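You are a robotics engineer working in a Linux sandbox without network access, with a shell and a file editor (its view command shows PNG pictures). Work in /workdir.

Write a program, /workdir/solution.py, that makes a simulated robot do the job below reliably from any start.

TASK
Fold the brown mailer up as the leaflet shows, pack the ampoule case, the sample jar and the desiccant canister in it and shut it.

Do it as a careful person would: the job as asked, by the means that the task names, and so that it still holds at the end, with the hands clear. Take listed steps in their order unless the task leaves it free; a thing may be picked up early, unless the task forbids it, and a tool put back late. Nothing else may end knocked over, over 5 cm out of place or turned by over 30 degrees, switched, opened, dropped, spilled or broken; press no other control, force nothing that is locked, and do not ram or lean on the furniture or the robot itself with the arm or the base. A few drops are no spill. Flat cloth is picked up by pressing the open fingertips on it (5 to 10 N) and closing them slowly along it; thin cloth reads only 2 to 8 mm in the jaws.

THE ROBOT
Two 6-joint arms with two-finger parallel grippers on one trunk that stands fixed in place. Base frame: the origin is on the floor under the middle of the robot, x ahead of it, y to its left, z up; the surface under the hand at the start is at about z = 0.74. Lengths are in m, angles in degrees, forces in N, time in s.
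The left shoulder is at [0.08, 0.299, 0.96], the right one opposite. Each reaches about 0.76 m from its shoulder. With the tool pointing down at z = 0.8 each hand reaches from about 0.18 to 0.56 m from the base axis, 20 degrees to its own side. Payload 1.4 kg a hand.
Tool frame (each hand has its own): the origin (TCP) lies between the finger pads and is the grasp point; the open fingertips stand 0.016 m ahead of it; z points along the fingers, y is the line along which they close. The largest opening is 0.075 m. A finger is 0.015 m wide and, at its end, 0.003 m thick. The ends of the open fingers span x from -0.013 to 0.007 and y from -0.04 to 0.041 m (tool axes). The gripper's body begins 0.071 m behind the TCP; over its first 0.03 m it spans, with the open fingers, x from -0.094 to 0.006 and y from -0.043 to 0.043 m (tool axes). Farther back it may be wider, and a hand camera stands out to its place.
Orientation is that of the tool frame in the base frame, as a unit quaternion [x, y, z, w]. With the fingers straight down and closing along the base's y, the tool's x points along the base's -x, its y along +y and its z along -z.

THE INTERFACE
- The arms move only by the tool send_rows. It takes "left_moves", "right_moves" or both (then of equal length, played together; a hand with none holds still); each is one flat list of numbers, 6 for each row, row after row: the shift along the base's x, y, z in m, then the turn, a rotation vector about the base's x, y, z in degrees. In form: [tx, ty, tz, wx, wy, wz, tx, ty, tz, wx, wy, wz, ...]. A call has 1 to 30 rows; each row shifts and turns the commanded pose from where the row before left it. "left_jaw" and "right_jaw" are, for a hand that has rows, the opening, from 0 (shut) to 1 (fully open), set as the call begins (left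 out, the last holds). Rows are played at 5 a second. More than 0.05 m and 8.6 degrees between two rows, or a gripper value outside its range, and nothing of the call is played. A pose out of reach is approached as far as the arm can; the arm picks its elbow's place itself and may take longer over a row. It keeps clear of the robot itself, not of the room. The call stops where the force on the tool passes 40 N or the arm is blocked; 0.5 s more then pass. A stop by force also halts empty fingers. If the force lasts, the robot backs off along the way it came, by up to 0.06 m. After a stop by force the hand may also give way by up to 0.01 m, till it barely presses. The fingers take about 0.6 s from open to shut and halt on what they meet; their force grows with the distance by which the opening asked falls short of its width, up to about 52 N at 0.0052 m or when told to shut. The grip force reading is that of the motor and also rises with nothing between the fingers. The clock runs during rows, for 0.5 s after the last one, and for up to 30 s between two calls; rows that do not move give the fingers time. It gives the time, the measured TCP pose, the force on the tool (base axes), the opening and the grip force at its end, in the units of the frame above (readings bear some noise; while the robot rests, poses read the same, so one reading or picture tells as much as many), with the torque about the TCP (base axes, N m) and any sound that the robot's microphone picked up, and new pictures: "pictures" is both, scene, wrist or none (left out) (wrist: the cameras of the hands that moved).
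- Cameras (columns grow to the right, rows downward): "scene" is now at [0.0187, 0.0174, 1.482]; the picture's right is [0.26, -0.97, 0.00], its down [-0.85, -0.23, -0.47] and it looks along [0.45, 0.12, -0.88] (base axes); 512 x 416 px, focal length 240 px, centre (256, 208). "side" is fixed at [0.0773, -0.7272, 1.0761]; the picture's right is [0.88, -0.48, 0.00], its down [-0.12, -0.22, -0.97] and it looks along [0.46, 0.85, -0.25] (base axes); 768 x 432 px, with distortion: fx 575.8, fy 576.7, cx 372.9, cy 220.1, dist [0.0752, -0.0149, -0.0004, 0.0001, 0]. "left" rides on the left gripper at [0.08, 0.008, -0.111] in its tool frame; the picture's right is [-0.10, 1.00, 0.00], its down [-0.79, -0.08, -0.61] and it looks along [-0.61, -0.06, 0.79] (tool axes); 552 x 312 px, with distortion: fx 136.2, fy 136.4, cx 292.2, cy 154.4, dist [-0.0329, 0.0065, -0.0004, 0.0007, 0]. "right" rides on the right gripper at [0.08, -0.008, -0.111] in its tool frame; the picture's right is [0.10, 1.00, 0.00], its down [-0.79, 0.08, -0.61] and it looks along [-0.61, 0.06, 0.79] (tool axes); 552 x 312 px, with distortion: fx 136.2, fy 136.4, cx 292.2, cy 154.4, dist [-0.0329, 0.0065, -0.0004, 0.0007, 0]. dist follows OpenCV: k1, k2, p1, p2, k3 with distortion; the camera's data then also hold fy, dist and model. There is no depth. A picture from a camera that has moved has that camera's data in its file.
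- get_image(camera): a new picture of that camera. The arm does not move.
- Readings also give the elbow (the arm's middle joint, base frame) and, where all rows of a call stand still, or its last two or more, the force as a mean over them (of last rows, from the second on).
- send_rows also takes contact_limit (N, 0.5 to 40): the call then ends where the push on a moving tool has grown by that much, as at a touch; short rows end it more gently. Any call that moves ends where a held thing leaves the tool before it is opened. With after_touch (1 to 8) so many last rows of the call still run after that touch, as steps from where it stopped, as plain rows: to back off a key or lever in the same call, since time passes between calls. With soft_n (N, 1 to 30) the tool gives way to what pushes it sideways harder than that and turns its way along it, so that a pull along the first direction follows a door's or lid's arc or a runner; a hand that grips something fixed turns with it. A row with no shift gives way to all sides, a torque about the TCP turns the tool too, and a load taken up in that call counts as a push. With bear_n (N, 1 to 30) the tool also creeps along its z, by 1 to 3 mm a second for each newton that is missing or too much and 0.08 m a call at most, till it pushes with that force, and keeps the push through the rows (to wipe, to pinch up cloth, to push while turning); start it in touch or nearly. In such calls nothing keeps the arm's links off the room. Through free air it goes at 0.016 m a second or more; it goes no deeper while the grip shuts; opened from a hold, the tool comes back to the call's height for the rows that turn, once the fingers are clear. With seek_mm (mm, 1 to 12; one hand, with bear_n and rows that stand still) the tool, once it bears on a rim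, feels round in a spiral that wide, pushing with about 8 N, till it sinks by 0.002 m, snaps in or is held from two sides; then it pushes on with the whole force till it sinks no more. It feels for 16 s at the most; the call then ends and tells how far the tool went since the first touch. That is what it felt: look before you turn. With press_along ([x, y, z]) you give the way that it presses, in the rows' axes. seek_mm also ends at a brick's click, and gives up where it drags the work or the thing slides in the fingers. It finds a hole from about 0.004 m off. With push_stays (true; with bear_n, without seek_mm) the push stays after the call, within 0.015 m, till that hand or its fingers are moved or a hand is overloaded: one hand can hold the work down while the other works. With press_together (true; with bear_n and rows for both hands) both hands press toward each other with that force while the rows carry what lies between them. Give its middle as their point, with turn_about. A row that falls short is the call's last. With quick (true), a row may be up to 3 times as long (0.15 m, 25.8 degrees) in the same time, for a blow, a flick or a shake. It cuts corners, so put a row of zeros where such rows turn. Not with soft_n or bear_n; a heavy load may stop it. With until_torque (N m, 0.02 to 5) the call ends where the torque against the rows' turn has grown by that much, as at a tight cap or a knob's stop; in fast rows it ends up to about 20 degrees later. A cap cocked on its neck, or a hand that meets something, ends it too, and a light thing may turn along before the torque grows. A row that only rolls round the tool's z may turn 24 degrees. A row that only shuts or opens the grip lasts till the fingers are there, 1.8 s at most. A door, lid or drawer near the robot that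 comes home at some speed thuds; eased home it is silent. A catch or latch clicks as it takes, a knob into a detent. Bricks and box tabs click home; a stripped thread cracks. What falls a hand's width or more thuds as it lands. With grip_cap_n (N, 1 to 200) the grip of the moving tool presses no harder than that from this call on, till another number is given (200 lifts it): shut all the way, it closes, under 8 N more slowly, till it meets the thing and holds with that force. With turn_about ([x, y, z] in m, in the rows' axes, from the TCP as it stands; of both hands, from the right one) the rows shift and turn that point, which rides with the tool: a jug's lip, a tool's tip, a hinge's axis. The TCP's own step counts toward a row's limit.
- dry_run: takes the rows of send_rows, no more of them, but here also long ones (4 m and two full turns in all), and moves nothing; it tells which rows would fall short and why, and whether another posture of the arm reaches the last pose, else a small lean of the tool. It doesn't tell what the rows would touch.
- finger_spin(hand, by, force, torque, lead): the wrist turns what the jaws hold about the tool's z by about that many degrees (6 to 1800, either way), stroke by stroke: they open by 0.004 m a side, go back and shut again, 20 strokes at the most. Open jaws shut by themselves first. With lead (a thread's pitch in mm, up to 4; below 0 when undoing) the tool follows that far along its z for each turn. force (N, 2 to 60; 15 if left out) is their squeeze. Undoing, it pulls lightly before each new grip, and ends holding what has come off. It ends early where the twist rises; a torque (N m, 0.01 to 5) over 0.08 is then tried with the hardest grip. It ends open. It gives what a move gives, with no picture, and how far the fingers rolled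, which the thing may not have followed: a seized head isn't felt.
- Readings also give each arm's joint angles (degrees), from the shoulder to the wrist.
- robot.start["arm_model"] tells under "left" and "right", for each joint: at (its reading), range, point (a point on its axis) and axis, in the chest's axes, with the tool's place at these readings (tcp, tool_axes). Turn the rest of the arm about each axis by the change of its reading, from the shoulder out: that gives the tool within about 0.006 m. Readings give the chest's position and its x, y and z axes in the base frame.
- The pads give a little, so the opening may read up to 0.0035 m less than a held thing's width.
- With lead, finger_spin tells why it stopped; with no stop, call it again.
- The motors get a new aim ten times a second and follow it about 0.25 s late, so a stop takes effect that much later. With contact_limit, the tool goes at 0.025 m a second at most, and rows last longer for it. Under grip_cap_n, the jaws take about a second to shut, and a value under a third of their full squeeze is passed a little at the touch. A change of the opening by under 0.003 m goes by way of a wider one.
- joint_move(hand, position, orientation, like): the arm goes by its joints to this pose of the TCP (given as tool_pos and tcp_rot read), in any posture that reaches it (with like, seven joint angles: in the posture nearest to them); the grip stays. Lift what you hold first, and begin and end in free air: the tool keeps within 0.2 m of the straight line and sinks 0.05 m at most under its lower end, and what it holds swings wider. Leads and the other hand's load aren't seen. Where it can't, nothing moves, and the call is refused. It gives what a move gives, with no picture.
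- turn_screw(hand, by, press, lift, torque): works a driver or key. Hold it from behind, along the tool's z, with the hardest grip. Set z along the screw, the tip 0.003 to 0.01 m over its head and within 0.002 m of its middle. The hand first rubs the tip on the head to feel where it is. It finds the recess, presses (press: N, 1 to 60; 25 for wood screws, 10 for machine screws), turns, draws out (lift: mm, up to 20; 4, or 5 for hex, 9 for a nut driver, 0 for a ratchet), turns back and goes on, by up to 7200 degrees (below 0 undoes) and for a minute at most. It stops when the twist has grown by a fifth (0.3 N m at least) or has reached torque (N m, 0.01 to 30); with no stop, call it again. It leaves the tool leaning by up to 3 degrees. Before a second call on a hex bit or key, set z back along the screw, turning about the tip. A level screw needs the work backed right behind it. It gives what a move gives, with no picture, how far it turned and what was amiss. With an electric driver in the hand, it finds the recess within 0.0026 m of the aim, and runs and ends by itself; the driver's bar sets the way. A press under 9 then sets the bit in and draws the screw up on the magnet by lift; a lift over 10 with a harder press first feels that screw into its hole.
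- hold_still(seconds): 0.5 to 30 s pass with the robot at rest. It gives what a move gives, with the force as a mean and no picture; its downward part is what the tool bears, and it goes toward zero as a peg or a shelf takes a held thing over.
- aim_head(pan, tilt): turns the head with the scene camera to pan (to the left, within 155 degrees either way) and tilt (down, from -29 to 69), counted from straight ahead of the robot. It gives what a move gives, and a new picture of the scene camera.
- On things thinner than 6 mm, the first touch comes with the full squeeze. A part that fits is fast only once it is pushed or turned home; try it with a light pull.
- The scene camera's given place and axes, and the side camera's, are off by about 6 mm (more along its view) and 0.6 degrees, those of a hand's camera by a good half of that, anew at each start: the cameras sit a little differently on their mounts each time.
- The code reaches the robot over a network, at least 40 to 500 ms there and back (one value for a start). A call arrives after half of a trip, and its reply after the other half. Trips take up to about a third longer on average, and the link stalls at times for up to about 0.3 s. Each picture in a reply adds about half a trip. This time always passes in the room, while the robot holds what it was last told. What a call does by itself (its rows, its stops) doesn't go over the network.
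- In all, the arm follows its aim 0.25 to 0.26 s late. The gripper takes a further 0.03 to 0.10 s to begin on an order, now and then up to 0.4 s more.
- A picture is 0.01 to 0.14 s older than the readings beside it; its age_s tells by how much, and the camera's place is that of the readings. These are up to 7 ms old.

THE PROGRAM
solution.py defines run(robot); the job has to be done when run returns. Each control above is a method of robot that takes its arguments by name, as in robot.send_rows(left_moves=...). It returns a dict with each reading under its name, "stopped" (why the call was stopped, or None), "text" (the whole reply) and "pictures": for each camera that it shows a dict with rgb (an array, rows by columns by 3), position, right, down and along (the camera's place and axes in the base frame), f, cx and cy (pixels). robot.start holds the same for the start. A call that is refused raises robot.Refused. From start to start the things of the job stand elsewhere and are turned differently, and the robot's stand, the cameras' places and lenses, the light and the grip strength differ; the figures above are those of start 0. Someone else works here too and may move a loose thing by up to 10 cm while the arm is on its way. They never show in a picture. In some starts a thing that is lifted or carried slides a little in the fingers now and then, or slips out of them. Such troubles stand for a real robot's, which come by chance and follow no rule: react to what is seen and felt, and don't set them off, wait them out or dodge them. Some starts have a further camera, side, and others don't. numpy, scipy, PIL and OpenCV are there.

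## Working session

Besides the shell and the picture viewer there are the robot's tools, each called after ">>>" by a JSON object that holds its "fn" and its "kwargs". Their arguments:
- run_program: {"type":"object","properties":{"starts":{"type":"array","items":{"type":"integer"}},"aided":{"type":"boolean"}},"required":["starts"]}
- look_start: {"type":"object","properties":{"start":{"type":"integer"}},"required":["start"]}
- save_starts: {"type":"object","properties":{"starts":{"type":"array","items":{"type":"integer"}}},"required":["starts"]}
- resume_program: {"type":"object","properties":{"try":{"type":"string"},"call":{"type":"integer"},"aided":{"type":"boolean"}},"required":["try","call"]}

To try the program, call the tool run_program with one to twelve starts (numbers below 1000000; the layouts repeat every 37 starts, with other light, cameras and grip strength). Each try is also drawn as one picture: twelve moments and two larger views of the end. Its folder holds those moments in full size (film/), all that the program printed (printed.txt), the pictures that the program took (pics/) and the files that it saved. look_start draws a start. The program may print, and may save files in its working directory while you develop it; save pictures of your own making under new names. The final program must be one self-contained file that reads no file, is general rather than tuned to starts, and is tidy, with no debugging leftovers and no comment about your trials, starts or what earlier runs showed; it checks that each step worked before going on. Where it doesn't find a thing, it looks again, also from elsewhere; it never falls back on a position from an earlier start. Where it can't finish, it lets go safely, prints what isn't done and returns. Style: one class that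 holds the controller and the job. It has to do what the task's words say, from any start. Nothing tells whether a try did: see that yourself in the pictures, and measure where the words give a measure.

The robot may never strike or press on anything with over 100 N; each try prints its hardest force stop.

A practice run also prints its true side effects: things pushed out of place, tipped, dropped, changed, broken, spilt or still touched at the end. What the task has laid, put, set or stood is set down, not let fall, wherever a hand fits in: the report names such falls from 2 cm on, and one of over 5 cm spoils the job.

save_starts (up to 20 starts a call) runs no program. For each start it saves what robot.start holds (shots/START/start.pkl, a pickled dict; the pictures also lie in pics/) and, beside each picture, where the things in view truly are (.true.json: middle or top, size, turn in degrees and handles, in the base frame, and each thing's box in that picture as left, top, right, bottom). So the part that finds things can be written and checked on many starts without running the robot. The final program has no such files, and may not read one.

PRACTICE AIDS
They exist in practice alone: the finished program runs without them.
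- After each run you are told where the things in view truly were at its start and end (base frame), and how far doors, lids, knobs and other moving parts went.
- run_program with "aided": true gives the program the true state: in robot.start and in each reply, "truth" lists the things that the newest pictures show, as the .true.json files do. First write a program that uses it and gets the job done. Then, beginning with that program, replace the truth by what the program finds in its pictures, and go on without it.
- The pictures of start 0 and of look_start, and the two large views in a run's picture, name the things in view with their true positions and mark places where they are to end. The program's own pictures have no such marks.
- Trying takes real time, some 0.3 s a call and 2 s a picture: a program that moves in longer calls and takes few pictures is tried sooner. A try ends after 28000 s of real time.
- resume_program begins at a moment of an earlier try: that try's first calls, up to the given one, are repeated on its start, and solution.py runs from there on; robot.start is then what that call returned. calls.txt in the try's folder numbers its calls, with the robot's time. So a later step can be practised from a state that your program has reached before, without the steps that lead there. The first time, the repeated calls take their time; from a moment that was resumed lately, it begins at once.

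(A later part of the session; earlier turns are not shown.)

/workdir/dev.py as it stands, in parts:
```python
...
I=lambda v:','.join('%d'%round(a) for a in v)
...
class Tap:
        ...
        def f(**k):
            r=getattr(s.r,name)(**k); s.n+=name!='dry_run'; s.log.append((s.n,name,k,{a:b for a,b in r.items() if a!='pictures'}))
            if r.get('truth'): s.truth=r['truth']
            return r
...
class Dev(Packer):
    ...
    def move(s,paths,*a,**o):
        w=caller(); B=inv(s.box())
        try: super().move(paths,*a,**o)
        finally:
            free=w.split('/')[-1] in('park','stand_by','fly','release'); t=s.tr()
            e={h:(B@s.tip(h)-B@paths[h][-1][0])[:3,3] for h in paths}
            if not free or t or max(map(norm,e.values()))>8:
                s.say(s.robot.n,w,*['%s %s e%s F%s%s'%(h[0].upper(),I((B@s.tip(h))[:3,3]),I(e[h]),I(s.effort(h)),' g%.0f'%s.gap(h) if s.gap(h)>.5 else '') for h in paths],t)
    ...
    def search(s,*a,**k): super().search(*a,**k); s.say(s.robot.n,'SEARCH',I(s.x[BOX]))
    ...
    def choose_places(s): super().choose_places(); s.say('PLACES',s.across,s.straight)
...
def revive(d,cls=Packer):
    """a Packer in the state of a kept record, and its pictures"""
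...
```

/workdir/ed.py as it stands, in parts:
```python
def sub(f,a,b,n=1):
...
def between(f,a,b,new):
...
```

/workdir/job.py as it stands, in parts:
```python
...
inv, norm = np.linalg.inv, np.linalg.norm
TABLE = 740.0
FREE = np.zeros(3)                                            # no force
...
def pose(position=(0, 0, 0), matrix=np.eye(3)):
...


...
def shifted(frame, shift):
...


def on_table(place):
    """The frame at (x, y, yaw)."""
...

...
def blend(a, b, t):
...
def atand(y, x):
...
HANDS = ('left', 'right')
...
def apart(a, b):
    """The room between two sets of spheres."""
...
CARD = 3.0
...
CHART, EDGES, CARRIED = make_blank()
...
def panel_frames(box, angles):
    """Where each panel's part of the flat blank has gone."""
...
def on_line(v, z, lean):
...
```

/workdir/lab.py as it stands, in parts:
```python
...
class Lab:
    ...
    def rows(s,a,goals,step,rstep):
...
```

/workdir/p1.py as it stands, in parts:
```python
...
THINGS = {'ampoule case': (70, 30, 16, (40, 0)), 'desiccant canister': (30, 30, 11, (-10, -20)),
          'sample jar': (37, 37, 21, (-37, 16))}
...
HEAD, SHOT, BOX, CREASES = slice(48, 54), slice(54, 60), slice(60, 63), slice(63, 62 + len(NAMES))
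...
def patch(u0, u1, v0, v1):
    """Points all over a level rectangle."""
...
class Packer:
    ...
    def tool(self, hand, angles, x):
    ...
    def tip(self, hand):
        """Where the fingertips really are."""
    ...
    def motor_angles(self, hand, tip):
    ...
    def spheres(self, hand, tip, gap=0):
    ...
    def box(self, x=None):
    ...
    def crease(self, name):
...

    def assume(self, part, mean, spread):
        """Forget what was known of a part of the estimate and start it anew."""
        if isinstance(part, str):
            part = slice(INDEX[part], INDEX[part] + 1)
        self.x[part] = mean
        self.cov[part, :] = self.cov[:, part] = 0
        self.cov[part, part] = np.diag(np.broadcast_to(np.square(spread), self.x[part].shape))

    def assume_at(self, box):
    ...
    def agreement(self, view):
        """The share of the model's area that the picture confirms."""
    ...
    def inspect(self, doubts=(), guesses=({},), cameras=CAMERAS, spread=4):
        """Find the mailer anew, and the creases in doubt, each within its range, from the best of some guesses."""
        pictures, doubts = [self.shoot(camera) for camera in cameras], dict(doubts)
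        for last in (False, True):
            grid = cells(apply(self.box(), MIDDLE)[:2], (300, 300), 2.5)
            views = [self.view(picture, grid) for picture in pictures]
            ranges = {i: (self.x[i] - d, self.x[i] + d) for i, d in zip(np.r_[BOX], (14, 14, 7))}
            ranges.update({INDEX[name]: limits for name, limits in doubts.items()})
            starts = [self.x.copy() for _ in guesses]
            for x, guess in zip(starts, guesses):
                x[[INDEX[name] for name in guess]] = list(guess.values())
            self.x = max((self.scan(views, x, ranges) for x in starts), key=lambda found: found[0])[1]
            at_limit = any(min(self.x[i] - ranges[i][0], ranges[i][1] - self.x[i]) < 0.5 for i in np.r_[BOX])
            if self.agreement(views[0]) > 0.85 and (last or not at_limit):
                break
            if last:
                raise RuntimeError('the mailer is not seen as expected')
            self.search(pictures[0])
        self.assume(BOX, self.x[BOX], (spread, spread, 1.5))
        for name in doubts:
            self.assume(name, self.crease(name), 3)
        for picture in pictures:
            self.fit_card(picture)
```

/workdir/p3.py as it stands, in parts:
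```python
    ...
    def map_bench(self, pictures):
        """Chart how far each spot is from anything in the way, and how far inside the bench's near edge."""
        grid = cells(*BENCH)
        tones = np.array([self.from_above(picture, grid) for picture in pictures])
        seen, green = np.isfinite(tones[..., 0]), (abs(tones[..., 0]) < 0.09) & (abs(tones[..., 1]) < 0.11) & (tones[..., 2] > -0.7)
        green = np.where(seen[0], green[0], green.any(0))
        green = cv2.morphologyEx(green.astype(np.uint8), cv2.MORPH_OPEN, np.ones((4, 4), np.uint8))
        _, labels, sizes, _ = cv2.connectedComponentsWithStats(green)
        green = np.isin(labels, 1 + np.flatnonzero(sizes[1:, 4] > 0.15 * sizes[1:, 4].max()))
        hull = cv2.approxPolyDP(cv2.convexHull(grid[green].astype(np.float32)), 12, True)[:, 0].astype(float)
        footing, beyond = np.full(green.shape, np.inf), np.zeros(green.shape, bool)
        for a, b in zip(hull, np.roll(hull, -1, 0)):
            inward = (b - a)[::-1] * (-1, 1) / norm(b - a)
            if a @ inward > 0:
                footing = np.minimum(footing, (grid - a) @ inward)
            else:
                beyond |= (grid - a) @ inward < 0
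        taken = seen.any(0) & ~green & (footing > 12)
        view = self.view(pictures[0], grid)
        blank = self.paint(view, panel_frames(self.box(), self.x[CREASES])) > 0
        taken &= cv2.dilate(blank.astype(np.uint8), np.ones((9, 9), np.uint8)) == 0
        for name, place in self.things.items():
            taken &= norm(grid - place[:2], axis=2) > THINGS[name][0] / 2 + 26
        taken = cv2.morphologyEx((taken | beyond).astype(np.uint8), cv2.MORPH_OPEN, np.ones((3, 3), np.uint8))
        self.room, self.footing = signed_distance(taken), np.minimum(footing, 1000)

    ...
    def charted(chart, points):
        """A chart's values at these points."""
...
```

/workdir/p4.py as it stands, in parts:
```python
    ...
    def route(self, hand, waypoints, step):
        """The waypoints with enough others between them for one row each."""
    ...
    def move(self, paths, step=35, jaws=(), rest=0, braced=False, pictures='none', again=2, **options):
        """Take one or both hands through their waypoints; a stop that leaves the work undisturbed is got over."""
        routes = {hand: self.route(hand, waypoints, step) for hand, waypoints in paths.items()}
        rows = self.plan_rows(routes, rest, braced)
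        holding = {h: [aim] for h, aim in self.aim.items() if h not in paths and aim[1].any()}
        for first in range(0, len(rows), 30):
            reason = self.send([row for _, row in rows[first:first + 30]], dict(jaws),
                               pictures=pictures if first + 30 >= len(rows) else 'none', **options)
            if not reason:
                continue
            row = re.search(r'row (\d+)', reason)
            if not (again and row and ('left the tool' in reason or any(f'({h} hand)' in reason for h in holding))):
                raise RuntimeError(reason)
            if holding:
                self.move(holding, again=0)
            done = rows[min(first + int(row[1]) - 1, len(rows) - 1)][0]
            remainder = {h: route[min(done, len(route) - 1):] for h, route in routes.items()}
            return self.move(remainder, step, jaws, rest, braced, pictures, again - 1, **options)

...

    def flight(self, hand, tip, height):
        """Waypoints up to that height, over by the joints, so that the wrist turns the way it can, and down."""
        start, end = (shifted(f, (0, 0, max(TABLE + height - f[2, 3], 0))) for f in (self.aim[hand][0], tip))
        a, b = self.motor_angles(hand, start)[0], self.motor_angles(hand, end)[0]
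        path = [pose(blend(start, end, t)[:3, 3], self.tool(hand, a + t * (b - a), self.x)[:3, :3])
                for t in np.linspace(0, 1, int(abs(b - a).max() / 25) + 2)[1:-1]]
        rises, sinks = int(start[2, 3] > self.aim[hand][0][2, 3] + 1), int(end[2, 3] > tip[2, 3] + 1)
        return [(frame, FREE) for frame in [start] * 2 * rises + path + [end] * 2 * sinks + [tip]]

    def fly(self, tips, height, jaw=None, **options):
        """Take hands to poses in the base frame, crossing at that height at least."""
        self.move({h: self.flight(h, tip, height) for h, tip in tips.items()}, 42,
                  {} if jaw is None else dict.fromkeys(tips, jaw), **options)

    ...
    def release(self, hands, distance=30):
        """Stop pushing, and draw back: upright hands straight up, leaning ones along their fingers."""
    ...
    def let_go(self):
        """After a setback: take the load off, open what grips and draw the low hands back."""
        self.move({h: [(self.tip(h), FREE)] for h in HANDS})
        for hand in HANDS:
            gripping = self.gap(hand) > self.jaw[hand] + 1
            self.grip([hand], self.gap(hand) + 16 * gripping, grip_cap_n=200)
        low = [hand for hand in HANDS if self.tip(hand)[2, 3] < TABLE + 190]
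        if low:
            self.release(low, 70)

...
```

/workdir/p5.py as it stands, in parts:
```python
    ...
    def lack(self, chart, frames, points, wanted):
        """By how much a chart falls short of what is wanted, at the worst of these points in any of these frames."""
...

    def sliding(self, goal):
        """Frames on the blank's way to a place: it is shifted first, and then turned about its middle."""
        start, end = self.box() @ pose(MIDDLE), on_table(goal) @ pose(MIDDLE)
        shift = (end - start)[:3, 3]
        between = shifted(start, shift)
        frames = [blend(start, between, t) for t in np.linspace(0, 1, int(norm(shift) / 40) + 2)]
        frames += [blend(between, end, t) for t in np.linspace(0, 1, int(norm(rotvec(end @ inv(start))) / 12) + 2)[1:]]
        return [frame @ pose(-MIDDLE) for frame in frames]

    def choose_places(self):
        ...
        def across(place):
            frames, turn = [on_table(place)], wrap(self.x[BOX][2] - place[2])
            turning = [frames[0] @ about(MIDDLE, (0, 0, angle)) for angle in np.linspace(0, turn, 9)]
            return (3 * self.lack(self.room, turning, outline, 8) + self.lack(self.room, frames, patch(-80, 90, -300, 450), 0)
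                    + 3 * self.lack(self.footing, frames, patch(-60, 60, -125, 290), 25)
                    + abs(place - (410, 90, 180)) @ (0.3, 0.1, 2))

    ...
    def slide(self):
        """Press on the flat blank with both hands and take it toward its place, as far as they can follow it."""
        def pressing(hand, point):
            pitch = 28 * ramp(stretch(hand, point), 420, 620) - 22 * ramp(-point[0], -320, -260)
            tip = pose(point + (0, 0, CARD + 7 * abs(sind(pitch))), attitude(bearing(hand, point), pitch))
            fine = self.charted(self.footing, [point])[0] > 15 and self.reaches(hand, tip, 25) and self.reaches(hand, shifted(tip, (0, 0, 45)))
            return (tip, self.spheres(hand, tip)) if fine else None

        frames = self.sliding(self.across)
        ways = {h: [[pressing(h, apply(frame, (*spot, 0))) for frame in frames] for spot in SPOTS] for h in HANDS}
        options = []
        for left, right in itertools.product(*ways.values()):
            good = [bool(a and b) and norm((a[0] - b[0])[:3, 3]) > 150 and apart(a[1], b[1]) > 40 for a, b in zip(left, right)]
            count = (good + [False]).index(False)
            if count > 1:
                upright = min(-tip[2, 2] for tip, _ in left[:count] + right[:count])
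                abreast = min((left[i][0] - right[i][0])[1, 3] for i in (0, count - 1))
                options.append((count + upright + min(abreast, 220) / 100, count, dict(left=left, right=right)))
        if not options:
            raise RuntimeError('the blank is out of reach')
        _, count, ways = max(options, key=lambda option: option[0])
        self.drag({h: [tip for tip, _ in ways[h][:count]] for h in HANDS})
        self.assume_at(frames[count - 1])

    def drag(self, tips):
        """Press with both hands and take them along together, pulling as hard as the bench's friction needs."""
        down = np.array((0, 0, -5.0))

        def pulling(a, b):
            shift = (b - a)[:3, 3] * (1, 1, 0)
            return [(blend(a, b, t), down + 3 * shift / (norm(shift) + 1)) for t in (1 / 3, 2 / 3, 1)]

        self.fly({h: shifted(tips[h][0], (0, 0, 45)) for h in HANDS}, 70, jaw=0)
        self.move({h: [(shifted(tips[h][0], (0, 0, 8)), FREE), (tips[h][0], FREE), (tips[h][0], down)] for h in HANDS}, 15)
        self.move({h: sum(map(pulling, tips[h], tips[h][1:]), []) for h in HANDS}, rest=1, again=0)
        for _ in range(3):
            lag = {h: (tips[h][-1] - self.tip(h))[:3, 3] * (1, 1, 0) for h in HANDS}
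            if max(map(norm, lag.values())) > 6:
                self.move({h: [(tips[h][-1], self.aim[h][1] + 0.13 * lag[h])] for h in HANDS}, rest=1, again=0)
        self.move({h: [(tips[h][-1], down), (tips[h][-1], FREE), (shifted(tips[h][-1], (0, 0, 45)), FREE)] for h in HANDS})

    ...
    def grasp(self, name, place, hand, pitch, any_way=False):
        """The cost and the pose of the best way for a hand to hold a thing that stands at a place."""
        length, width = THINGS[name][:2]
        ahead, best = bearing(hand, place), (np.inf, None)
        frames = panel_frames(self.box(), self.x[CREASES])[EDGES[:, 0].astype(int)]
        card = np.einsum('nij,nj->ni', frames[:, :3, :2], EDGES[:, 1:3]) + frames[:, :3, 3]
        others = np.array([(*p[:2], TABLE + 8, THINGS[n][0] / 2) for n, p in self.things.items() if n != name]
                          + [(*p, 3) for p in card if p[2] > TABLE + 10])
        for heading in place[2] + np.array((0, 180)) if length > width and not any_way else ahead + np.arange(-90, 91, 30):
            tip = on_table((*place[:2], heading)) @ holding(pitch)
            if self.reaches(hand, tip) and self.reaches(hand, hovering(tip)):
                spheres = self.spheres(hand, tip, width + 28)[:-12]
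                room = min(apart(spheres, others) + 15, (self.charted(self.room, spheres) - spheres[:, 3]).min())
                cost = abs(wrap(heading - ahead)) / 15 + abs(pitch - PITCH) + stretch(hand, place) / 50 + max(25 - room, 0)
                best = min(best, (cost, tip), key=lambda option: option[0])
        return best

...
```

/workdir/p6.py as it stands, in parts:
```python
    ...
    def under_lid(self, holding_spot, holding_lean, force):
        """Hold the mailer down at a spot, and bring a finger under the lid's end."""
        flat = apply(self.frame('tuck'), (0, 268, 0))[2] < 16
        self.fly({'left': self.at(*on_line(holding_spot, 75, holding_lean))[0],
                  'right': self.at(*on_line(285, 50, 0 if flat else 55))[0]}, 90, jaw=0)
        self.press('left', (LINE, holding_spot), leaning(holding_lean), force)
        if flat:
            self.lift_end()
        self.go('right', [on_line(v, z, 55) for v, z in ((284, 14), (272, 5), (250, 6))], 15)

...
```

```bash
cd /workdir && cat > e1.py <<'E'
from ed import *
# card points + clear flights
sub('p1.py',"""    def assume(self, part, mean, spread):""","""    def card(self):
        \"\"\"Small spheres along the edges of the panels that stand up.\"\"\"
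        frames = panel_frames(self.box(), self.x[CREASES])[EDGES[:, 0].astype(int)]
        points = np.einsum('nij,nj->ni', frames[:, :3, :2], EDGES[:, 1:3]) + frames[:, :3, 3]
        return np.c_[points, np.full(len(points), CARD)][points[:, 2] > TABLE + 10]

    def assume(self, part, mean, spread):""")
between('p1.py',"            if self.agreement(views[0]) > 0.85",None,'''            if self.agreement(views[0]) > 0.85 and (last or not at_limit):
                self.assume(BOX, self.x[BOX], (spread, spread, 1.5))
                for name in doubts:
                    self.assume(name, self.crease(name), 3)
                if sum(map(self.fit_card, pictures)):
                    return
            if not last:
                self.search(pictures[0])
        raise RuntimeError('the mailer is not seen as expected')

''')
between('p5.py',"        frames = panel_frames(self.box(), self.x[CREASES])[EDGES","        for heading in place[2]",'''        others = np.vstack([self.card()] + [(*p[:2], TABLE + 8, THINGS[n][0] / 2) for n, p in self.things.items() if n != name])
''')
between('p4.py',"    def flight(","    def fly(",'''    def crossing(self, hand, start, end):
        """Poses from one to another, the wrist turning as its joints can."""
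        a, b = self.motor_angles(hand, start)[0], self.motor_angles(hand, end)[0]
        count = int(max(abs(b - a).max() / 25, norm((end - start)[:3, 3]) / 40)) + 2
        return [start] + [pose(blend(start, end, t)[:3, 3], self.tool(hand, a + t * (b - a), self.x)[:3, :3])
                          for t in np.linspace(0, 1, count)[1:-1]] + [end]

    def flight(self, hand, tip, lowest):
        """Waypoints up, over and down, as high as it takes to keep clear of the card."""
        here, card = self.aim[hand][0], self.card()
        for height in TABLE + np.arange(lowest, 240, 25):
            path = self.crossing(hand, *(shifted(f, (0, 0, max(height - f[2, 3], 0))) for f in (here, tip)))
            room = [apart(self.spheres(hand, frame, self.jaw[hand]), card) if len(card) else np.inf for frame in path]
            if min(room) >= min(15, room[0] - 3, room[-1] - 3):
                break
        rises, sinks = int(height > here[2, 3] + 1), int(height > tip[2, 3] + 1)
        return [(frame, FREE) for frame in path[:1] * 2 * rises + path[1:-1] + path[-1:] * 2 * sinks + [tip]]

''')
between('p4.py',"            row = re.search(r'row (\\d+)', reason)","            return self.move(remainder",'''            row = re.search(r'row (\\d+)', reason)
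            done = rows[min(first + int(row[1]) - 1, len(rows) - 1)][0] if row else 0
            remainder = {h: route[min(done, len(route) - 1):] for h, route in routes.items()}
            behind = max(norm((aims[0][0] - self.tip(h))[:3, 3]) for h, aims in {**remainder, **holding}.items())
            if not (again and row) or behind > 15 + step or 'blocked' in reason:
                raise RuntimeError(reason)
            if holding:
                self.move(holding, again=0)
''')
sub('p4.py',"self.release(low, 70)","self.release(low, 45)")
sub('p6.py',"((284, 14), (272, 5), (250, 6))","((283, 15), (272, 7), (250, 8))")
sub('p3.py',"(footing > 12)","(footing > 32)")
sub('p5.py',"""            return (3 * self.lack(self.room, turning, outline, 8) + self.lack(self.room, frames, patch(-80, 90, -300, 450), 0)
                    + 3 * self.lack(self.footing, frames, patch(-60, 60, -125, 290), 25)
                    + abs(place - (410, 90, 180)) @ (0.3, 0.1, 2))""","""            arms = np.vstack([self.spheres(hand, frames[0] @ pose(*on_line(v, 30, lean)))[:-12]
                              for hand, v, lean in (('left', -130, -52), ('right', 300, 55))])
            return (3 * self.lack(self.room, turning, outline, 8) + 2 * max(30 - self.elbow_room(arms), 0)
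                    + 3 * self.lack(self.footing, frames, patch(-60, 60, -125, 290), 25)
                    + abs(place - (405, 95, 180)) @ (0.3, 0.1, 2))""")
sub('p5.py',"(self.charted(self.room, spheres) - spheres[:, 3]).min())","self.elbow_room(spheres))")
sub('p5.py',"    def sliding(self, goal):",'''    def elbow_room(self, spheres):
        return (self.charted(self.room, spheres) - spheres[:, 3]).min()

    def sliding(self, goal):''')
sub('p5.py',"""        self.assume_at(frames[count - 1])
""","")
sub('p5.py',"""        self.move({h: sum(map(pulling""","""        held = inv(between_tips()) @ self.box()
        self.move({h: sum(map(pulling""")
sub('p5.py',"""        self.move({h: [(tips[h][-1], down), (tips""","""        self.assume_at(between_tips() @ held)
        self.move({h: [(tips[h][-1], down), (tips""")
sub('p5.py',"""        self.fly({h: shifted(tips[h][0], (0, 0, 45))""","""        def between_tips():
            left, right = (self.tip(h)[:2, 3] for h in HANDS)
            return on_table((*(left + right) / 2, atand(*(left - right)[::-1])))

        self.fly({h: shifted(tips[h][0], (0, 0, 45))""")
E
python3 e1.py && sh mk.sh && cat > t15.py <<'E'
from dev import *
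for run in sys.argv[1:]:
    D=pickle.load(open(run+'/data.pkl','rb'))
    d=[d for d in D if d['kind']=='inspect' and len(d['pics'])==3][0]
    P,pics=revive(d); t=time.process_time()
    P.map_bench(pics); P.choose_places()
    arms = [P.spheres(hand, on_table(P.across) @ pose(*on_line(v, 30, lean)))[:-12] for hand, v, lean in (('left', -130, -52), ('right', 300, 55))]
    print(run,I(P.x[BOX]),P.across,P.straight,[round(P.elbow_room(a)) for a in arms],'%.1fs'%(time.process_time()-t))
E
python3 t15.py runs/063_start* runs/062_start12 runs/062_start16; cat t11.py | head -40
```

```text
runs/063_start0 452,108,-72 [396 100 180] [422  55 -90] [52, 35] 1.1s
runs/063_start23 421,13,-143 [432 -20 172] [446 -35 -90] [158, 22] 1.4s
runs/063_start32 414,20,-72 [408 100 180] [422  55 -90] [52, 66] 1.5s
runs/063_start6 247,32,-111 [372 100 172] [422  55 -90] [46, 37] 1.5s
runs/062_start12 521,-24,143 [444 -20 172] [446 -35 -90] [54, -36] 1.5s
runs/062_start16 559,215,33 [444 180 180] [422  55 -90] [68, 19] 1.4s
# offline planning check on the survey pictures of run 061
import sys,time,mock
from mock import *
from dev import I
from tr import truth
out=[]
for st in (12,23,6,21,16,13,32,2):
    L=pickle.load(open(f'runs/061_start{st}/log.pkl','rb')); P=Mock(st); P.verbose=False
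    now=dict(L[2][2]); now['pictures']=dict(now['pictures'])
    for n,k,r in L[3:5]: now['pictures'].update(r['pictures'])
    P.now=now; [P.restart(h) for h in HANDS]; P.aim={}; [P.restart(h) for h in HANDS]; P.gap=lambda h:75
    t=time.process_time(); pics=[P.shoot(c) for c in CAMERAS]; P.search(pics[0]); Packer.inspect(P,cameras=['scene'],spread=14)
    T=truth(st)
    for n in THINGS:
        if not P.find(n,pics[:1]) or norm(P.things[n][:2]-np.array(T[n]['centre'][:2])*1e3)>30: print('miss',n); P.things[n]=np.r_[np.array(T[n]['centre'][:2])*1e3,T[n]['yaw']]
    P.map_bench(pics); P.choose_places(); t1=time.process_time()-t
    im=np.nan_to_num(P.from_above(pics[0],cells(*BENCH))); im=np.exp(im[...,2:]+np.dstack([-im[...,1],0*im[...,0],im[...,0]]))*130; im=im.clip(0,255).astype(np.uint8)
    for ch,c in((P.room,(0,0,255)),(P.footing,(255,0,0)),(P.spare,(0,255,255))): im[abs(ch)<4.5]=c
    im=cv2.resize(im,None,fx=1.5,fy=1.5); px=lambda p:tuple(((np.array(p[:2])-cells(*BENCH)[0,0])/4*1.5)[::-1].astype(int).tolist())
    P.take=lambda name,hand,pitch:print('   take',name,hand,pitch,end=' ')
    def sd(name,hand,tip,height):
        new=np.r_[apply(tip,(-4,0,-8))[:2],atand(-tip[1,0],-tip[0,0])]; cv2.arrowedLine(im,px(P.things[name]),px(new),(255,0,255),1); print(I(P.things[name]),'->',I(new)); P.things[name]=new
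    P.set_down=sd; P.locate=lambda n:None
    print(st,I(P.x[BOX]),P.across,P.straight,'%.1fs'%t1); t=time.process_time()
    t2=0
    try:
        P.clear_bench(); t2=time.process_time()-t; t=time.process_time(); aa=P.assume_at; P.assume_at=lambda b:(aa(b),print('   slide',I(P.x[BOX]),[I((inv(P.box())@P.aim[h][0])[:2,3]) for h in HANDS])); P.skip=3; P.lay_out()
    except RuntimeError as e: print('   FAIL',e)
    print('   %.1f %.1f'%(t2,time.process_time()-t),{k:(round(v[0]),v[1]) for k,v in P.worst.items() if v[0]<12})
    out.append(im[::-1,::-1])
cv2.imwrite('v/a.png',np.vstack([np.hstack(out[i:i+2]) for i in range(0,8,2)]))
```

```bash
cd /workdir && cat > exp.py <<'E'
from dev import *
STATE=None
class Exp(Dev):
    only=None
E
python3 -c "import exp"
```

```text
(no output)
```

>>> {"fn": "run_program", "kwargs": {"starts": [0,3,12,16,23,32], "aided": true}}

```text
start 0: the program ran to its end; ended at 706 s after 313 calls; force stops 1, the hardest at 40 N; side effects: none; picture: runs/064_start0/film.png
truly, at the start (base frame, m): brown mailer middle [0.449, 0.107, 0.742], turned -72.0 degrees; ampoule case middle [0.337, -0.204, 0.749], turned 98.0 degrees; brown mailer inside top [0.453, 0.108, 0.743], turned -72.0 degrees; sample jar middle [0.33, 0.352, 0.752], turned -32.0 degrees; desiccant canister middle [0.508, 0.336, 0.748], turned 88.0 degrees; brown mailer right front ear middle [0.407, -0.026, 0.741], turned to -0.0 degrees (shut 90.0, open 0.0); brown mailer front wall middle [0.371, 0.082, 0.741], turned to 0.0 degrees (shut 90.0, open 0.0); brown mailer left inner wall middle [0.391, 0.285, 0.742], turned to 0.0 degrees (shut 90.0, open 0.0); brown mailer left wall top middle [0.401, 0.254, 0.742], turned to -0.0 degrees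 (shut 90.0, open 0.0); brown mailer left front ear middle [0.336, 0.19, 0.741], turned to -0.0 degrees (shut 90.0, open 0.0); brown mailer right outer wall middle [0.487, -0.009, 0.742], turned to 0.0 degrees (shut 90.0, open 0.0); brown mailer left outer wall middle [0.411, 0.224, 0.742], turned to -0.0 degrees (shut 90.0, open 0.0); brown mailer right wall top middle [0.497, -0.04, 0.742], turned to 0.0 degrees (shut 90.0, open 0.0); brown mailer right inner wall middle [0.507, -0.07, 0.742], turned to 0.0 degrees (shut 90.0, open 0.0); brown mailer left back ear middle [0.492, 0.241, 0.742], turned to 0.0 degrees (shut 90.0, open 0.0); brown mailer right back ear middle [0.562, 0.025, 0.742], turned to 0.0 degrees (shut 90.0, open 0.0)
truly, at the end (base frame, m): brown mailer middle [0.424, 0.052, 0.741], turned -90.0 degrees; ampoule case middle [0.319, -0.341, 0.749], turned -8.0 degrees; brown mailer inside top [0.428, 0.052, 0.743], turned -90.0 degrees; sample jar middle [0.33, 0.352, 0.752], turned -32.0 degrees; desiccant canister middle [0.508, 0.336, 0.748], turned 88.0 degrees; brown mailer left inner wall middle [0.423, 0.23, 0.781], turned to -0.0 degrees (shut 90.0, open 0.0); brown mailer left wall top middle [0.423, 0.201, 0.767], turned to 0.1 degrees (shut 90.0, open 0.0); brown mailer left lid wing middle [0.521, 0.156, 0.834], turned to 0.1 degrees (shut 90.0, open 0.0); brown mailer left front ear middle [0.393, 0.142, 0.77], turned to 89.8 degrees (shut 90.0, open 0.0); brown mailer left outer wall middle [0.423, 0.172, 0.754], turned to 24.8 degrees (shut 90.0, open 0.0); brown mailer left back ear middle [0.455, 0.144, 0.77], turned to 84.7 degrees (shut 90.0, open 0.0); hose plug middle [0.44, -0.455, 0.747], turned -180.0 degrees; brown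 mailer front wall middle [0.369, 0.052, 0.77], turned to 89.0 degrees (shut 90.0, open 0.0); brown mailer right wall top middle [0.425, -0.038, 0.8], turned to 84.9 degrees (shut 90.0, open 0.0); hose plug middle [0.395, -0.495, 0.747], turned -180.0 degrees; brown mailer lid middle [0.521, 0.053, 0.833], turned to -46.3 degrees (shut 90.0, open 0.0)
truly, parts that move: brown mailer right front ear turns from 90 (shut) to 0 (open) degrees: -0 at the start, -75.4 to 158.7 on the way, 89.5 at the end; brown mailer front wall turns from 90 (shut) to 0 (open) degrees: 0 at the start, 0 to 160.1 on the way, 89 at the end; brown mailer left inner wall turns from 90 (shut) to 0 (open) degrees: 0 at the start, 0 to 0.2 on the way, -0 at the end; brown mailer left wall top turns from 90 (shut) to 0 (open) degrees: -0 at the start, -0.2 to 0.1 on the way, 0.1 at the end; brown mailer left front ear turns from 90 (shut) to 0 (open) degrees: -0 at the start, -75.4 to 171.3 on the way, 89.8 at the end; brown mailer right outer wall turns from 90 (shut) to 0 (open) degrees: 0 at the start, 0 to 90.4 on the way, 89.6 at the end; brown mailer left outer wall turns from 90 (shut) to 0 (open) degrees: -0 at the start, -0.1 to 54.2 on the way, 24.8 at the end; brown mailer right wall top turns from 90 (shut) to 0 (open) degrees: 0 at the start, -0.1 to 99.5 on the way, 84.9 at the end
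Setback with the back wall: stopped in row 3 (left hand): the force on the tool passed its limit at 40 N (the readings are from after the stop); the commanded pose is now the measured one
Gave up: could not manage locking the right side. Not done: folding in the ears and locking the sides, packing the things, folding the wings, shutting the lid.

start 3: the program ran to its end; ended at 834 s after 352 calls; force stops 1, the hardest at 40 N; side effects: none; picture: runs/064_start3/film.png
truly, at the start (base frame, m): brown mailer middle [0.541, 0.011, 0.741], turned 114.0 degrees; ampoule case middle [0.358, -0.259, 0.749], turned 34.0 degrees; brown mailer inside top [0.537, 0.009, 0.743], turned 114.0 degrees; sample jar middle [0.476, 0.342, 0.752], turned -127.0 degrees; desiccant canister middle [0.371, 0.154, 0.748], turned 103.0 degrees; brown mailer tuck flap middle [0.32, -0.088, 0.741], turned to -0.0 degrees (shut 90.0, open 0.0); brown mailer lid middle [0.391, -0.056, 0.741], turned to -0.0 degrees (shut 90.0, open 0.0); brown mailer left lid wing middle [0.432, -0.151, 0.741], turned to 0.0 degrees (shut 90.0, open 0.0); brown mailer right lid wing middle [0.348, 0.037, 0.741], turned to 0.0 degrees (shut 90.0, open 0.0); brown mailer back wall middle [0.465, -0.023, 0.741], turned to -0.0 degrees (shut 90.0, open 0.0); brown mailer left back ear middle [0.513, -0.126, 0.741], turned to 0.0 degrees (shut 90.0, open 0.0); brown mailer right back ear middle [0.42, 0.081, 0.741], turned to 0.0 degrees (shut 90.0, open 0.0); brown mailer right inner wall middle [0.465, 0.181, 0.741], turned to 0.0 degrees (shut 90.0, open 0.0); brown mailer right wall top middle [0.478, 0.152, 0.741], turned to 0.0 degrees (shut 90.0, open 0.0); brown mailer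 right outer wall middle [0.491, 0.122, 0.741], turned to -0.0 degrees (shut 90.0, open 0.0); brown mailer left outer wall middle [0.591, -0.101, 0.741], turned to -0.0 degrees (shut 90.0, open 0.0)
truly, at the end (base frame, m): brown mailer middle [0.447, 0.054, 0.741], turned -89.0 degrees; ampoule case middle [0.453, 0.013, 0.752], turned 1.0 degrees; brown mailer inside top [0.451, 0.054, 0.743], turned -89.0 degrees; sample jar middle [0.463, 0.089, 0.755], turned -132.0 degrees; desiccant canister middle [0.428, 0.063, 0.751], turned 128.0 degrees; brown mailer left wall top middle [0.445, 0.144, 0.8], turned to 80.2 degrees (shut 90.0, open 0.0); brown mailer left lid wing middle [0.541, 0.159, 0.833], turned to 0.0 degrees (shut 90.0, open 0.0); brown mailer left front ear middle [0.415, 0.143, 0.769], turned to 89.5 degrees (shut 90.0, open 0.0); brown mailer left outer wall middle [0.445, 0.147, 0.771], turned to 89.6 degrees (shut 90.0, open 0.0); brown mailer left inner wall middle [0.446, 0.14, 0.772], turned to 99.0 degrees (shut 90.0, open 0.0); brown mailer left back ear middle [0.476, 0.145, 0.769], turned to 89.5 degrees (shut 90.0, open 0.0); hose plug middle [0.445, -0.445, 0.747], turned -180.0 degrees; hose plug middle [0.49, -0.405, 0.747], turned -180.0 degrees; hose plug middle [0.4, -0.49, 0.747], turned -180.0 degrees; brown mailer front wall middle [0.393, 0.053, 0.77], turned to 89.9 degrees (shut 90.0, open 0.0); brown mailer right wall top middle [0.449, -0.036, 0.8], turned to 86.6 degrees (shut 90.0, open 0.0)
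truly, parts that move: brown mailer tuck flap turns from 90 (shut) to 0 (open) degrees: -0 at the start, -2.6 to 6 on the way, -0.9 at the end; brown mailer lid turns from 90 (shut) to 0 (open) degrees: -0 at the start, -82.7 to 51.6 on the way, -50.3 at the end; brown mailer left lid wing turns from 90 (shut) to 0 (open) degrees: 0 at the start, 0 to 0 on the way, 0 at the end; brown mailer right lid wing turns from 90 (shut) to 0 (open) degrees: 0 at the start, 0 to 0.1 on the way, 0 at the end; brown mailer back wall turns from 90 (shut) to 0 (open) degrees: -0 at the start, -1.5 to 160 on the way, 89.3 at the end; brown mailer left back ear turns from 90 (shut) to 0 (open) degrees: 0 at the start, -75.1 to 163.4 on the way, 89.5 at the end; brown mailer right back ear turns from 90 (shut) to 0 (open) degrees: 0 at the start, -75.1 to 170.8 on the way, 89.5 at the end; brown mailer right inner wall turns from 90 (shut) to 0 (open) degrees: 0 at the start, 0 to 99.9 on the way, 92.7 at the end
Setback with setting the ampoule case aside: the ampoule case is not in the fingers
Setback with the back wall: stopped in row 6 (left hand): the force on the tool passed its limit at 40 N (the readings are from after the stop); the commanded pose is now the measured one
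Setback with packing the sample jar: the sample jar is nowhere to be seen
Gave up: the sample jar is nowhere to be seen. Not done: packing the things, folding the wings, shutting the lid.

start 12: the program ran to its end; ended at 677 s after 308 calls; force stops 2, the hardest at 40 N; side effects: none; picture: runs/064_start12/film.png
truly, at the start (base frame, m): brown mailer middle [0.525, -0.029, 0.741], turned 143.0 degrees; ampoule case middle [0.301, -0.314, 0.749], turned 127.0 degrees; brown mailer inside top [0.522, -0.032, 0.743], turned 143.0 degrees; sample jar middle [0.588, 0.229, 0.752], turned -6.0 degrees; desiccant canister middle [0.645, 0.071, 0.748], turned 145.0 degrees; brown mailer right inner wall middle [0.376, 0.084, 0.741], turned to -0.0 degrees (shut 90.0, open 0.0); brown mailer right wall top middle [0.402, 0.065, 0.741], turned to -0.0 degrees (shut 90.0, open 0.0); brown mailer right lid wing middle [0.343, -0.098, 0.741], turned to 0.0 degrees (shut 90.0, open 0.0); brown mailer right outer wall middle [0.427, 0.045, 0.741], turned to -0.0 degrees (shut 90.0, open 0.0); brown mailer right back ear middle [0.385, -0.025, 0.741], turned to 0.0 degrees (shut 90.0, open 0.0); brown mailer tuck flap middle [0.378, -0.222, 0.741], turned to -0.0 degrees (shut 90.0, open 0.0); brown mailer lid middle [0.425, -0.16, 0.741], turned to -0.0 degrees (shut 90.0, open 0.0); brown mailer right front ear middle [0.484, 0.105, 0.741], turned to -0.0 degrees (shut 90.0, open 0.0); brown mailer back wall middle [0.474, -0.095, 0.741], turned to -0.0 degrees (shut 90.0, open 0.0); brown mailer left lid wing middle [0.507, -0.223, 0.741], turned to 0.0 degrees (shut 90.0, open 0.0); brown mailer front wall middle [0.575, 0.037, 0.741],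 turned to 0.0 degrees (shut 90.0, open 0.0)
truly, at the end (base frame, m): brown mailer middle [0.463, -0.038, 0.741], turned -89.0 degrees; ampoule case middle [0.301, -0.314, 0.749], turned 127.0 degrees; brown mailer inside top [0.467, -0.038, 0.743], turned -89.0 degrees; sample jar middle [0.588, 0.229, 0.752], turned -6.0 degrees; desiccant canister middle [0.626, 0.172, 0.748], turned -175.0 degrees; brown mailer right wall top middle [0.465, -0.129, 0.801], turned to 72.9 degrees (shut 90.0, open 0.0); brown mailer left inner wall middle [0.46, 0.14, 0.781], turned to -0.1 degrees (shut 90.0, open 0.0); brown mailer right front ear middle [0.432, -0.129, 0.771], turned to 89.5 degrees (shut 90.0, open 0.0); brown mailer right lid wing middle [0.561, -0.14, 0.834], turned to -0.4 degrees (shut 90.0, open 0.0); brown mailer right outer wall middle [0.465, -0.132, 0.771], turned to 89.8 degrees (shut 90.0, open 0.0); brown mailer right inner wall middle [0.465, -0.125, 0.773], turned to 106.1 degrees (shut 90.0, open 0.0); brown mailer left wall top middle [0.46, 0.111, 0.767], turned to 0.1 degrees (shut 90.0, open 0.0); brown mailer right back ear middle [0.496, -0.128, 0.77], turned to 89.5 degrees (shut 90.0, open 0.0); brown mailer left front ear middle [0.429, 0.051, 0.771], turned to 90.0 degrees (shut 90.0, open 0.0); brown mailer left lid wing middle [0.557, 0.066, 0.834], turned to -0.2 degrees (shut 90.0, open 0.0); brown mailer left outer wall middle [0.461, 0.081, 0.754], turned to 24.7 degrees (shut 90.0, open 0.0)
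truly, parts that move: brown mailer right inner wall turns from 90 (shut) to 0 (open) degrees: -0 at the start, -0 to 113.3 on the way, 106.1 at the end; brown mailer right wall top turns from 90 (shut) to 0 (open) degrees: -0 at the start, -0 to 78.4 on the way, 72.9 at the end; brown mailer right lid wing turns from 90 (shut) to 0 (open) degrees: 0 at the start, -0.4 to 1.1 on the way, -0.4 at the end; brown mailer right outer wall turns from 90 (shut) to 0 (open) degrees: -0 at the start, -5.3 to 90.6 on the way, 89.8 at the end; brown mailer right back ear turns from 90 (shut) to 0 (open) degrees: 0 at the start, -76.2 to 169.3 on the way, 89.5 at the end; brown mailer tuck flap turns from 90 (shut) to 0 (open) degrees: -0 at the start, -2.8 to 6 on the way, -1 at the end; brown mailer lid turns from 90 (shut) to 0 (open) degrees: -0 at the start, -83.8 to 49.4 on the way, -47.4 at the end; brown mailer right front ear turns from 90 (shut) to 0 (open) degrees: -0 at the start, -77.2 to 148.5 on the way, 89.5 at the end
Setback with the back wall: stopped in row 7 (left hand): the force on the tool passed its limit at 40 N (the readings are from after the stop); the commanded pose is now the measured one
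Gave up: could not manage locking the right side. Not done: folding in the ears and locking the sides, packing the things, folding the wings, shutting the lid.

start 16: the program ran to its end; ended at 308 s after 138 calls; force stops 2, the hardest at 40 N; side effects: none; picture: runs/064_start16/film.png
truly, at the start (base frame, m): brown mailer middle [0.558, 0.219, 0.741], turned 33.0 degrees; ampoule case middle [0.374, -0.132, 0.749], turned -56.0 degrees; brown mailer inside top [0.556, 0.223, 0.743], turned 33.0 degrees; sample jar middle [0.386, 0.519, 0.752], turned -30.0 degrees; desiccant canister middle [0.637, 0.405, 0.748], turned 83.0 degrees; brown mailer left inner wall middle [0.402, 0.117, 0.741], turned to 0.0 degrees (shut 90.0, open 0.0); brown mailer left wall top middle [0.429, 0.134, 0.741], turned to 0.0 degrees (shut 90.0, open 0.0); brown mailer left lid wing middle [0.381, 0.3, 0.741], turned to 0.0 degrees (shut 90.0, open 0.0); brown mailer left outer wall middle [0.456, 0.152, 0.741], turned to -0.0 degrees (shut 90.0, open 0.0); brown mailer left front ear middle [0.508, 0.089, 0.741], turned to -0.0 degrees (shut 90.0, open 0.0); brown mailer tuck flap middle [0.424, 0.422, 0.741], turned to -0.0 degrees (shut 90.0, open 0.0); brown mailer left back ear middle [0.418, 0.225, 0.741], turned to 0.0 degrees (shut 90.0, open 0.0); brown mailer lid middle [0.467, 0.357, 0.741], turned to -0.0 degrees (shut 90.0, open 0.0); brown mailer back wall middle [0.512, 0.289, 0.741], turned to -0.0 degrees (shut 90.0, open 0.0); brown mailer right lid wing middle [0.553, 0.414, 0.741], turned to 0.0 degrees (shut 90.0, open 0.0); brown mailer front wall middle [0.603, 0.15, 0.741], turned to 0.0 degrees (shut 90.0, open 0.0)
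truly, at the end (base frame, m): brown mailer middle [0.439, 0.175, 0.742], turned 178.0 degrees; ampoule case middle [0.444, -0.271, 0.749], turned -146.0 degrees; brown mailer inside top [0.439, 0.171, 0.743], turned 178.0 degrees; sample jar middle [0.386, 0.519, 0.752], turned -30.0 degrees; desiccant canister middle [0.35, 0.451, 0.748], turned 100.0 degrees; brown mailer right front ear middle [0.328, 0.26, 0.749], turned to 0.1 degrees (shut 90.0, open 0.0); brown mailer front wall middle [0.442, 0.257, 0.75], turned to 16.2 degrees (shut 90.0, open 0.0); brown mailer right outer wall middle [0.317, 0.179, 0.742], turned to 0.3 degrees (shut 90.0, open 0.0); brown mailer right wall top middle [0.285, 0.18, 0.742], turned to 0.7 degrees (shut 90.0, open 0.0); brown mailer right inner wall middle [0.253, 0.181, 0.742], turned to 0.0 degrees (shut 90.0, open 0.0); hose plug middle [0.445, -0.395, 0.747], turned -180.0 degrees; hose plug middle [0.4, -0.44, 0.747], turned -180.0 degrees; hose plug middle [0.49, -0.355, 0.747], turned -180.0 degrees; hose plug middle [0.355, -0.475, 0.747], turned -180.0 degrees; brown mailer right back ear middle [0.323, 0.097, 0.742], turned to 0.2 degrees (shut 90.0, open 0.0); brown mailer tuck flap middle [0.432, -0.063, 0.77], turned to 1.2 degrees (shut 90.0, open 0.0)
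truly, parts that move: brown mailer left inner wall turns from 90 (shut) to 0 (open) degrees: 0 at the start, 0 to 0.2 on the way, 0.1 at the end; brown mailer left wall top turns from 90 (shut) to 0 (open) degrees: 0 at the start, -0.1 to 0 on the way, -0.1 at the end; brown mailer left lid wing turns from 90 (shut) to 0 (open) degrees: 0 at the start, 0 to 0.5 on the way, 0.4 at the end; brown mailer left outer wall turns from 90 (shut) to 0 (open) degrees: -0 at the start, -0.1 to 2.6 on the way, 0.3 at the end; brown mailer left front ear turns from 90 (shut) to 0 (open) degrees: -0 at the start, -0.1 to 0.2 on the way, 0.1 at the end; brown mailer tuck flap turns from 90 (shut) to 0 (open) degrees: -0 at the start, -0 to 6.5 on the way, 1.2 at the end; brown mailer left back ear turns from 90 (shut) to 0 (open) degrees: 0 at the start, 0 to 0.2 on the way, 0.2 at the end; brown mailer lid turns from 90 (shut) to 0 (open) degrees: -0 at the start, -0 to 35.1 on the way, 12.5 at the end
Setback with laying out the blank: stopped in row 29 (right hand): the force on the tool passed its limit at 40 N (the readings are from after the stop); the commanded pose is now the measured one
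Setback with the front wall: stopped in row 10 (right hand): the arm was blocked (hand on something outside); the commanded pose is now the measured one
Setback with the front wall: stopped in row 10 (right hand): the arm was blocked (hand on something outside); the commanded pose is now the measured one
Setback with the front wall: stopped in row 10 (right hand): the arm was blocked (hand on something outside); the commanded pose is now the measured one
Setback with the front wall: stopped in row 10 (right hand): the arm was blocked (hand on something outside); the commanded pose is now the measured one
Setback with the front wall: stopped in row 9 (right hand): the arm was blocked (hand on something outside); the commanded pose is now the measured one
Gave up: could not manage the front wall. Not done: raising the front and back walls, turning the mailer, folding in the ears and locking the sides, packing the things, folding the wings, shutting the lid.

start 23: the program ran to its end; ended at 754 s after 309 calls; force stops 0; side effects: none; picture: runs/064_start23/film.png
truly, at the start (base frame, m): brown mailer middle [0.423, 0.011, 0.741], turned -143.0 degrees; ampoule case middle [0.402, -0.285, 0.749], turned 38.0 degrees; brown mailer inside top [0.425, 0.008, 0.743], turned -143.0 degrees; sample jar middle [0.676, 0.238, 0.752], turned 163.0 degrees; desiccant canister middle [0.708, 0.101, 0.748], turned -58.0 degrees; brown mailer right inner wall middle [0.273, -0.1, 0.741], turned to 0.0 degrees (shut 90.0, open 0.0); brown mailer right wall top middle [0.298, -0.081, 0.741], turned to 0.0 degrees (shut 90.0, open 0.0); brown mailer right outer wall middle [0.324, -0.062, 0.741], turned to -0.0 degrees (shut 90.0, open 0.0); brown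 mailer right back ear middle [0.38, -0.122, 0.741], turned to 0.0 degrees (shut 90.0, open 0.0); brown mailer right front ear middle [0.283, 0.009, 0.741], turned to -0.0 degrees (shut 90.0, open 0.0); brown mailer right lid wing middle [0.438, -0.183, 0.741], turned to 0.0 degrees (shut 90.0, open 0.0); brown mailer front wall middle [0.373, 0.078, 0.741], turned to -0.0 degrees (shut 90.0, open 0.0); brown mailer back wall middle [0.472, -0.056, 0.741], turned to -0.0 degrees (shut 90.0, open 0.0); brown mailer left front ear middle [0.465, 0.144, 0.741], turned to -0.0 degrees (shut 90.0, open 0.0); brown mailer lid middle [0.521, -0.121, 0.741], turned to -0.0 degrees (shut 90.0, open 0.0); brown mailer tuck flap middle [0.567, -0.183, 0.741], turned to -0.0 degrees (shut 90.0, open 0.0)
truly, at the end (base frame, m): brown mailer middle [0.46, -0.039, 0.741], turned -90.0 degrees; ampoule case middle [0.311, -0.457, 0.749], turned -30.0 degrees; brown mailer inside top [0.464, -0.039, 0.743], turned -90.0 degrees; sample jar middle [0.676, 0.238, 0.752], turned 163.0 degrees; desiccant canister middle [0.56, 0.237, 0.748], turned -15.0 degrees; brown mailer right wall top middle [0.46, -0.168, 0.791], turned to 44.5 degrees (shut 90.0, open 0.0); brown mailer right inner wall middle [0.46, -0.14, 0.803], turned to 65.9 degrees (shut 90.0, open 0.0); brown mailer left inner wall middle [0.459, 0.139, 0.782], turned to 0.4 degrees (shut 90.0, open 0.0); brown mailer right front ear middle [0.427, -0.13, 0.771], turned to 85.9 degrees (shut 90.0, open 0.0); brown mailer right lid wing middle [0.554, -0.142, 0.836], turned to 0.0 degrees (shut 90.0, open 0.0); brown mailer right outer wall middle [0.46, -0.15, 0.764], turned to 51.7 degrees (shut 90.0, open 0.0); brown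 mailer left wall top middle [0.459, 0.11, 0.768], turned to 1.1 degrees (shut 90.0, open 0.0); brown mailer right back ear middle [0.491, -0.129, 0.77], turned to 89.1 degrees (shut 90.0, open 0.0); hose plug middle [0.131, -0.421, 0.747], turned 135.0 degrees; brown mailer left lid wing middle [0.553, 0.065, 0.836], turned to 0.1 degrees (shut 90.0, open 0.0); brown mailer left front ear middle [0.427, 0.051, 0.771], turned to 90.0 degrees (shut 90.0, open 0.0)
truly, parts that move: brown mailer right inner wall turns from 90 (shut) to 0 (open) degrees: 0 at the start, 0 to 112 on the way, 65.9 at the end; brown mailer right wall top turns from 90 (shut) to 0 (open) degrees: 0 at the start, 0 to 81.1 on the way, 44.5 at the end; brown mailer right outer wall turns from 90 (shut) to 0 (open) degrees: -0 at the start, -1.4 to 90.6 on the way, 51.7 at the end; brown mailer right back ear turns from 90 (shut) to 0 (open) degrees: 0 at the start, -76.6 to 169 on the way, 89.1 at the end; brown mailer right front ear turns from 90 (shut) to 0 (open) degrees: -0 at the start, -77.6 to 146.8 on the way, 85.9 at the end; brown mailer right lid wing turns from 90 (shut) to 0 (open) degrees: 0 at the start, -0.3 to 0.1 on the way, 0 at the end; brown mailer front wall turns from 90 (shut) to 0 (open) degrees: -0 at the start, -0 to 160.8 on the way, 85 at the end; brown mailer back wall turns from 90 (shut) to 0 (open) degrees: -0 at the start, -1.2 to 160.4 on the way, 88.7 at the end
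Setback with the front wall: stopped in row 9 (right hand): the arm was blocked; the commanded pose is now the measured one
Setback with the front wall: stopped in row 4 (right hand): the arm was blocked; the commanded pose is now the measured one
Gave up: could not manage locking the right side. Not done: folding in the ears and locking the sides, packing the things, folding the wings, shutting the lid.

start 32: the program ran to its end; ended at 772 s after 287 calls; force stops 0; side effects: none; picture: runs/064_start32/film.png
truly, at the start (base frame, m): brown mailer middle [0.421, 0.021, 0.741], turned -73.0 degrees; ampoule case middle [0.439, -0.334, 0.749], turned 146.0 degrees; brown mailer inside top [0.425, 0.022, 0.743], turned -73.0 degrees; sample jar middle [0.526, 0.402, 0.752], turned 171.0 degrees; desiccant canister middle [0.417, 0.345, 0.748], turned -171.0 degrees; brown mailer left inner wall middle [0.365, 0.199, 0.741], turned to 0.0 degrees (shut 90.0, open 0.0); brown mailer left wall top middle [0.375, 0.169, 0.741], turned to 0.0 degrees (shut 90.0, open 0.0); brown mailer front wall middle [0.342, -0.004, 0.741], turned to 0.0 degrees (shut 90.0, open 0.0); brown mailer left outer wall middle [0.384, 0.138, 0.741], turned to -0.0 degrees (shut 90.0, open 0.0); brown mailer left front ear middle [0.309, 0.105, 0.741], turned to -0.0 degrees (shut 90.0, open 0.0); brown mailer right front ear middle [0.377, -0.112, 0.741], turned to -0.0 degrees (shut 90.0, open 0.0); brown mailer left back ear middle [0.465, 0.154, 0.741], turned to 0.0 degrees (shut 90.0, open 0.0); brown mailer right outer wall middle [0.457, -0.096, 0.741], turned to -0.0 degrees (shut 90.0, open 0.0); brown mailer right wall top middle [0.467, -0.127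, 0.741], turned to 0.0 degrees (shut 90.0, open 0.0); brown mailer left lid wing middle [0.547, 0.169, 0.741], turned to 0.0 degrees (shut 90.0, open 0.0); brown mailer right inner wall middle [0.477, -0.157, 0.741], turned to 0.0 degrees (shut 90.0, open 0.0)
truly, at the end (base frame, m): brown mailer middle [0.447, 0.057, 0.741], turned -95.0 degrees; ampoule case middle [0.439, -0.334, 0.749], turned 146.0 degrees; brown mailer inside top [0.451, 0.056, 0.743], turned -95.0 degrees; sample jar middle [0.526, 0.402, 0.752], turned 171.0 degrees; desiccant canister middle [0.417, 0.345, 0.748], turned -171.0 degrees; brown mailer left inner wall middle [0.461, 0.234, 0.781], turned to 0.1 degrees (shut 90.0, open 0.0); brown mailer left wall top middle [0.459, 0.205, 0.768], turned to 0.4 degrees (shut 90.0, open 0.0); brown mailer left front ear middle [0.424, 0.149, 0.769], turned to 90.4 degrees (shut 90.0, open 0.0); brown mailer left lid wing middle [0.548, 0.152, 0.837], turned to 0.1 degrees (shut 90.0, open 0.0); brown mailer left outer wall middle [0.456, 0.176, 0.754], turned to 25.2 degrees (shut 90.0, open 0.0); brown mailer left back ear middle [0.485, 0.145, 0.77], turned to 86.2 degrees (shut 90.0, open 0.0); brown mailer front wall middle [0.393, 0.061, 0.77], turned to 89.7 degrees (shut 90.0, open 0.0); brown mailer right lid wing middle [0.532, -0.054, 0.836], turned to -0.8 degrees (shut 90.0, open 0.0); brown mailer right wall top middle [0.44, -0.033, 0.8], turned to 83.5 degrees (shut 90.0, open 0.0); brown mailer lid middle [0.539, 0.049, 0.836], turned to -44.6 degrees (shut 90.0, open 0.0); hose plug middle [0.49, -0.455, 0.747], turned -180.0 degrees
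truly, parts that move: brown mailer left inner wall turns from 90 (shut) to 0 (open) degrees: 0 at the start, -0.1 to 0.1 on the way, 0.1 at the end; brown mailer left wall top turns from 90 (shut) to 0 (open) degrees: 0 at the start, 0 to 0.5 on the way, 0.4 at the end; brown mailer front wall turns from 90 (shut) to 0 (open) degrees: 0 at the start, 0 to 160 on the way, 89.7 at the end; brown mailer left outer wall turns from 90 (shut) to 0 (open) degrees: -0 at the start, -0.1 to 53.6 on the way, 25.2 at the end; brown mailer left front ear turns from 90 (shut) to 0 (open) degrees: -0 at the start, -75.1 to 164.7 on the way, 90.4 at the end; brown mailer right front ear turns from 90 (shut) to 0 (open) degrees: -0 at the start, -75.1 to 150.2 on the way, 89.5 at the end; brown mailer left back ear turns from 90 (shut) to 0 (open) degrees: 0 at the start, -74.5 to 159.9 on the way, 86.2 at the end; brown mailer right outer wall turns from 90 (shut) to 0 (open) degrees: -0 at the start, -5.1 to 90.4 on the way, 89.6 at the end
Gave up: could not manage locking the right side. Not done: folding in the ears and locking the sides, packing the things, folding the wings, shutting the lid.
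```

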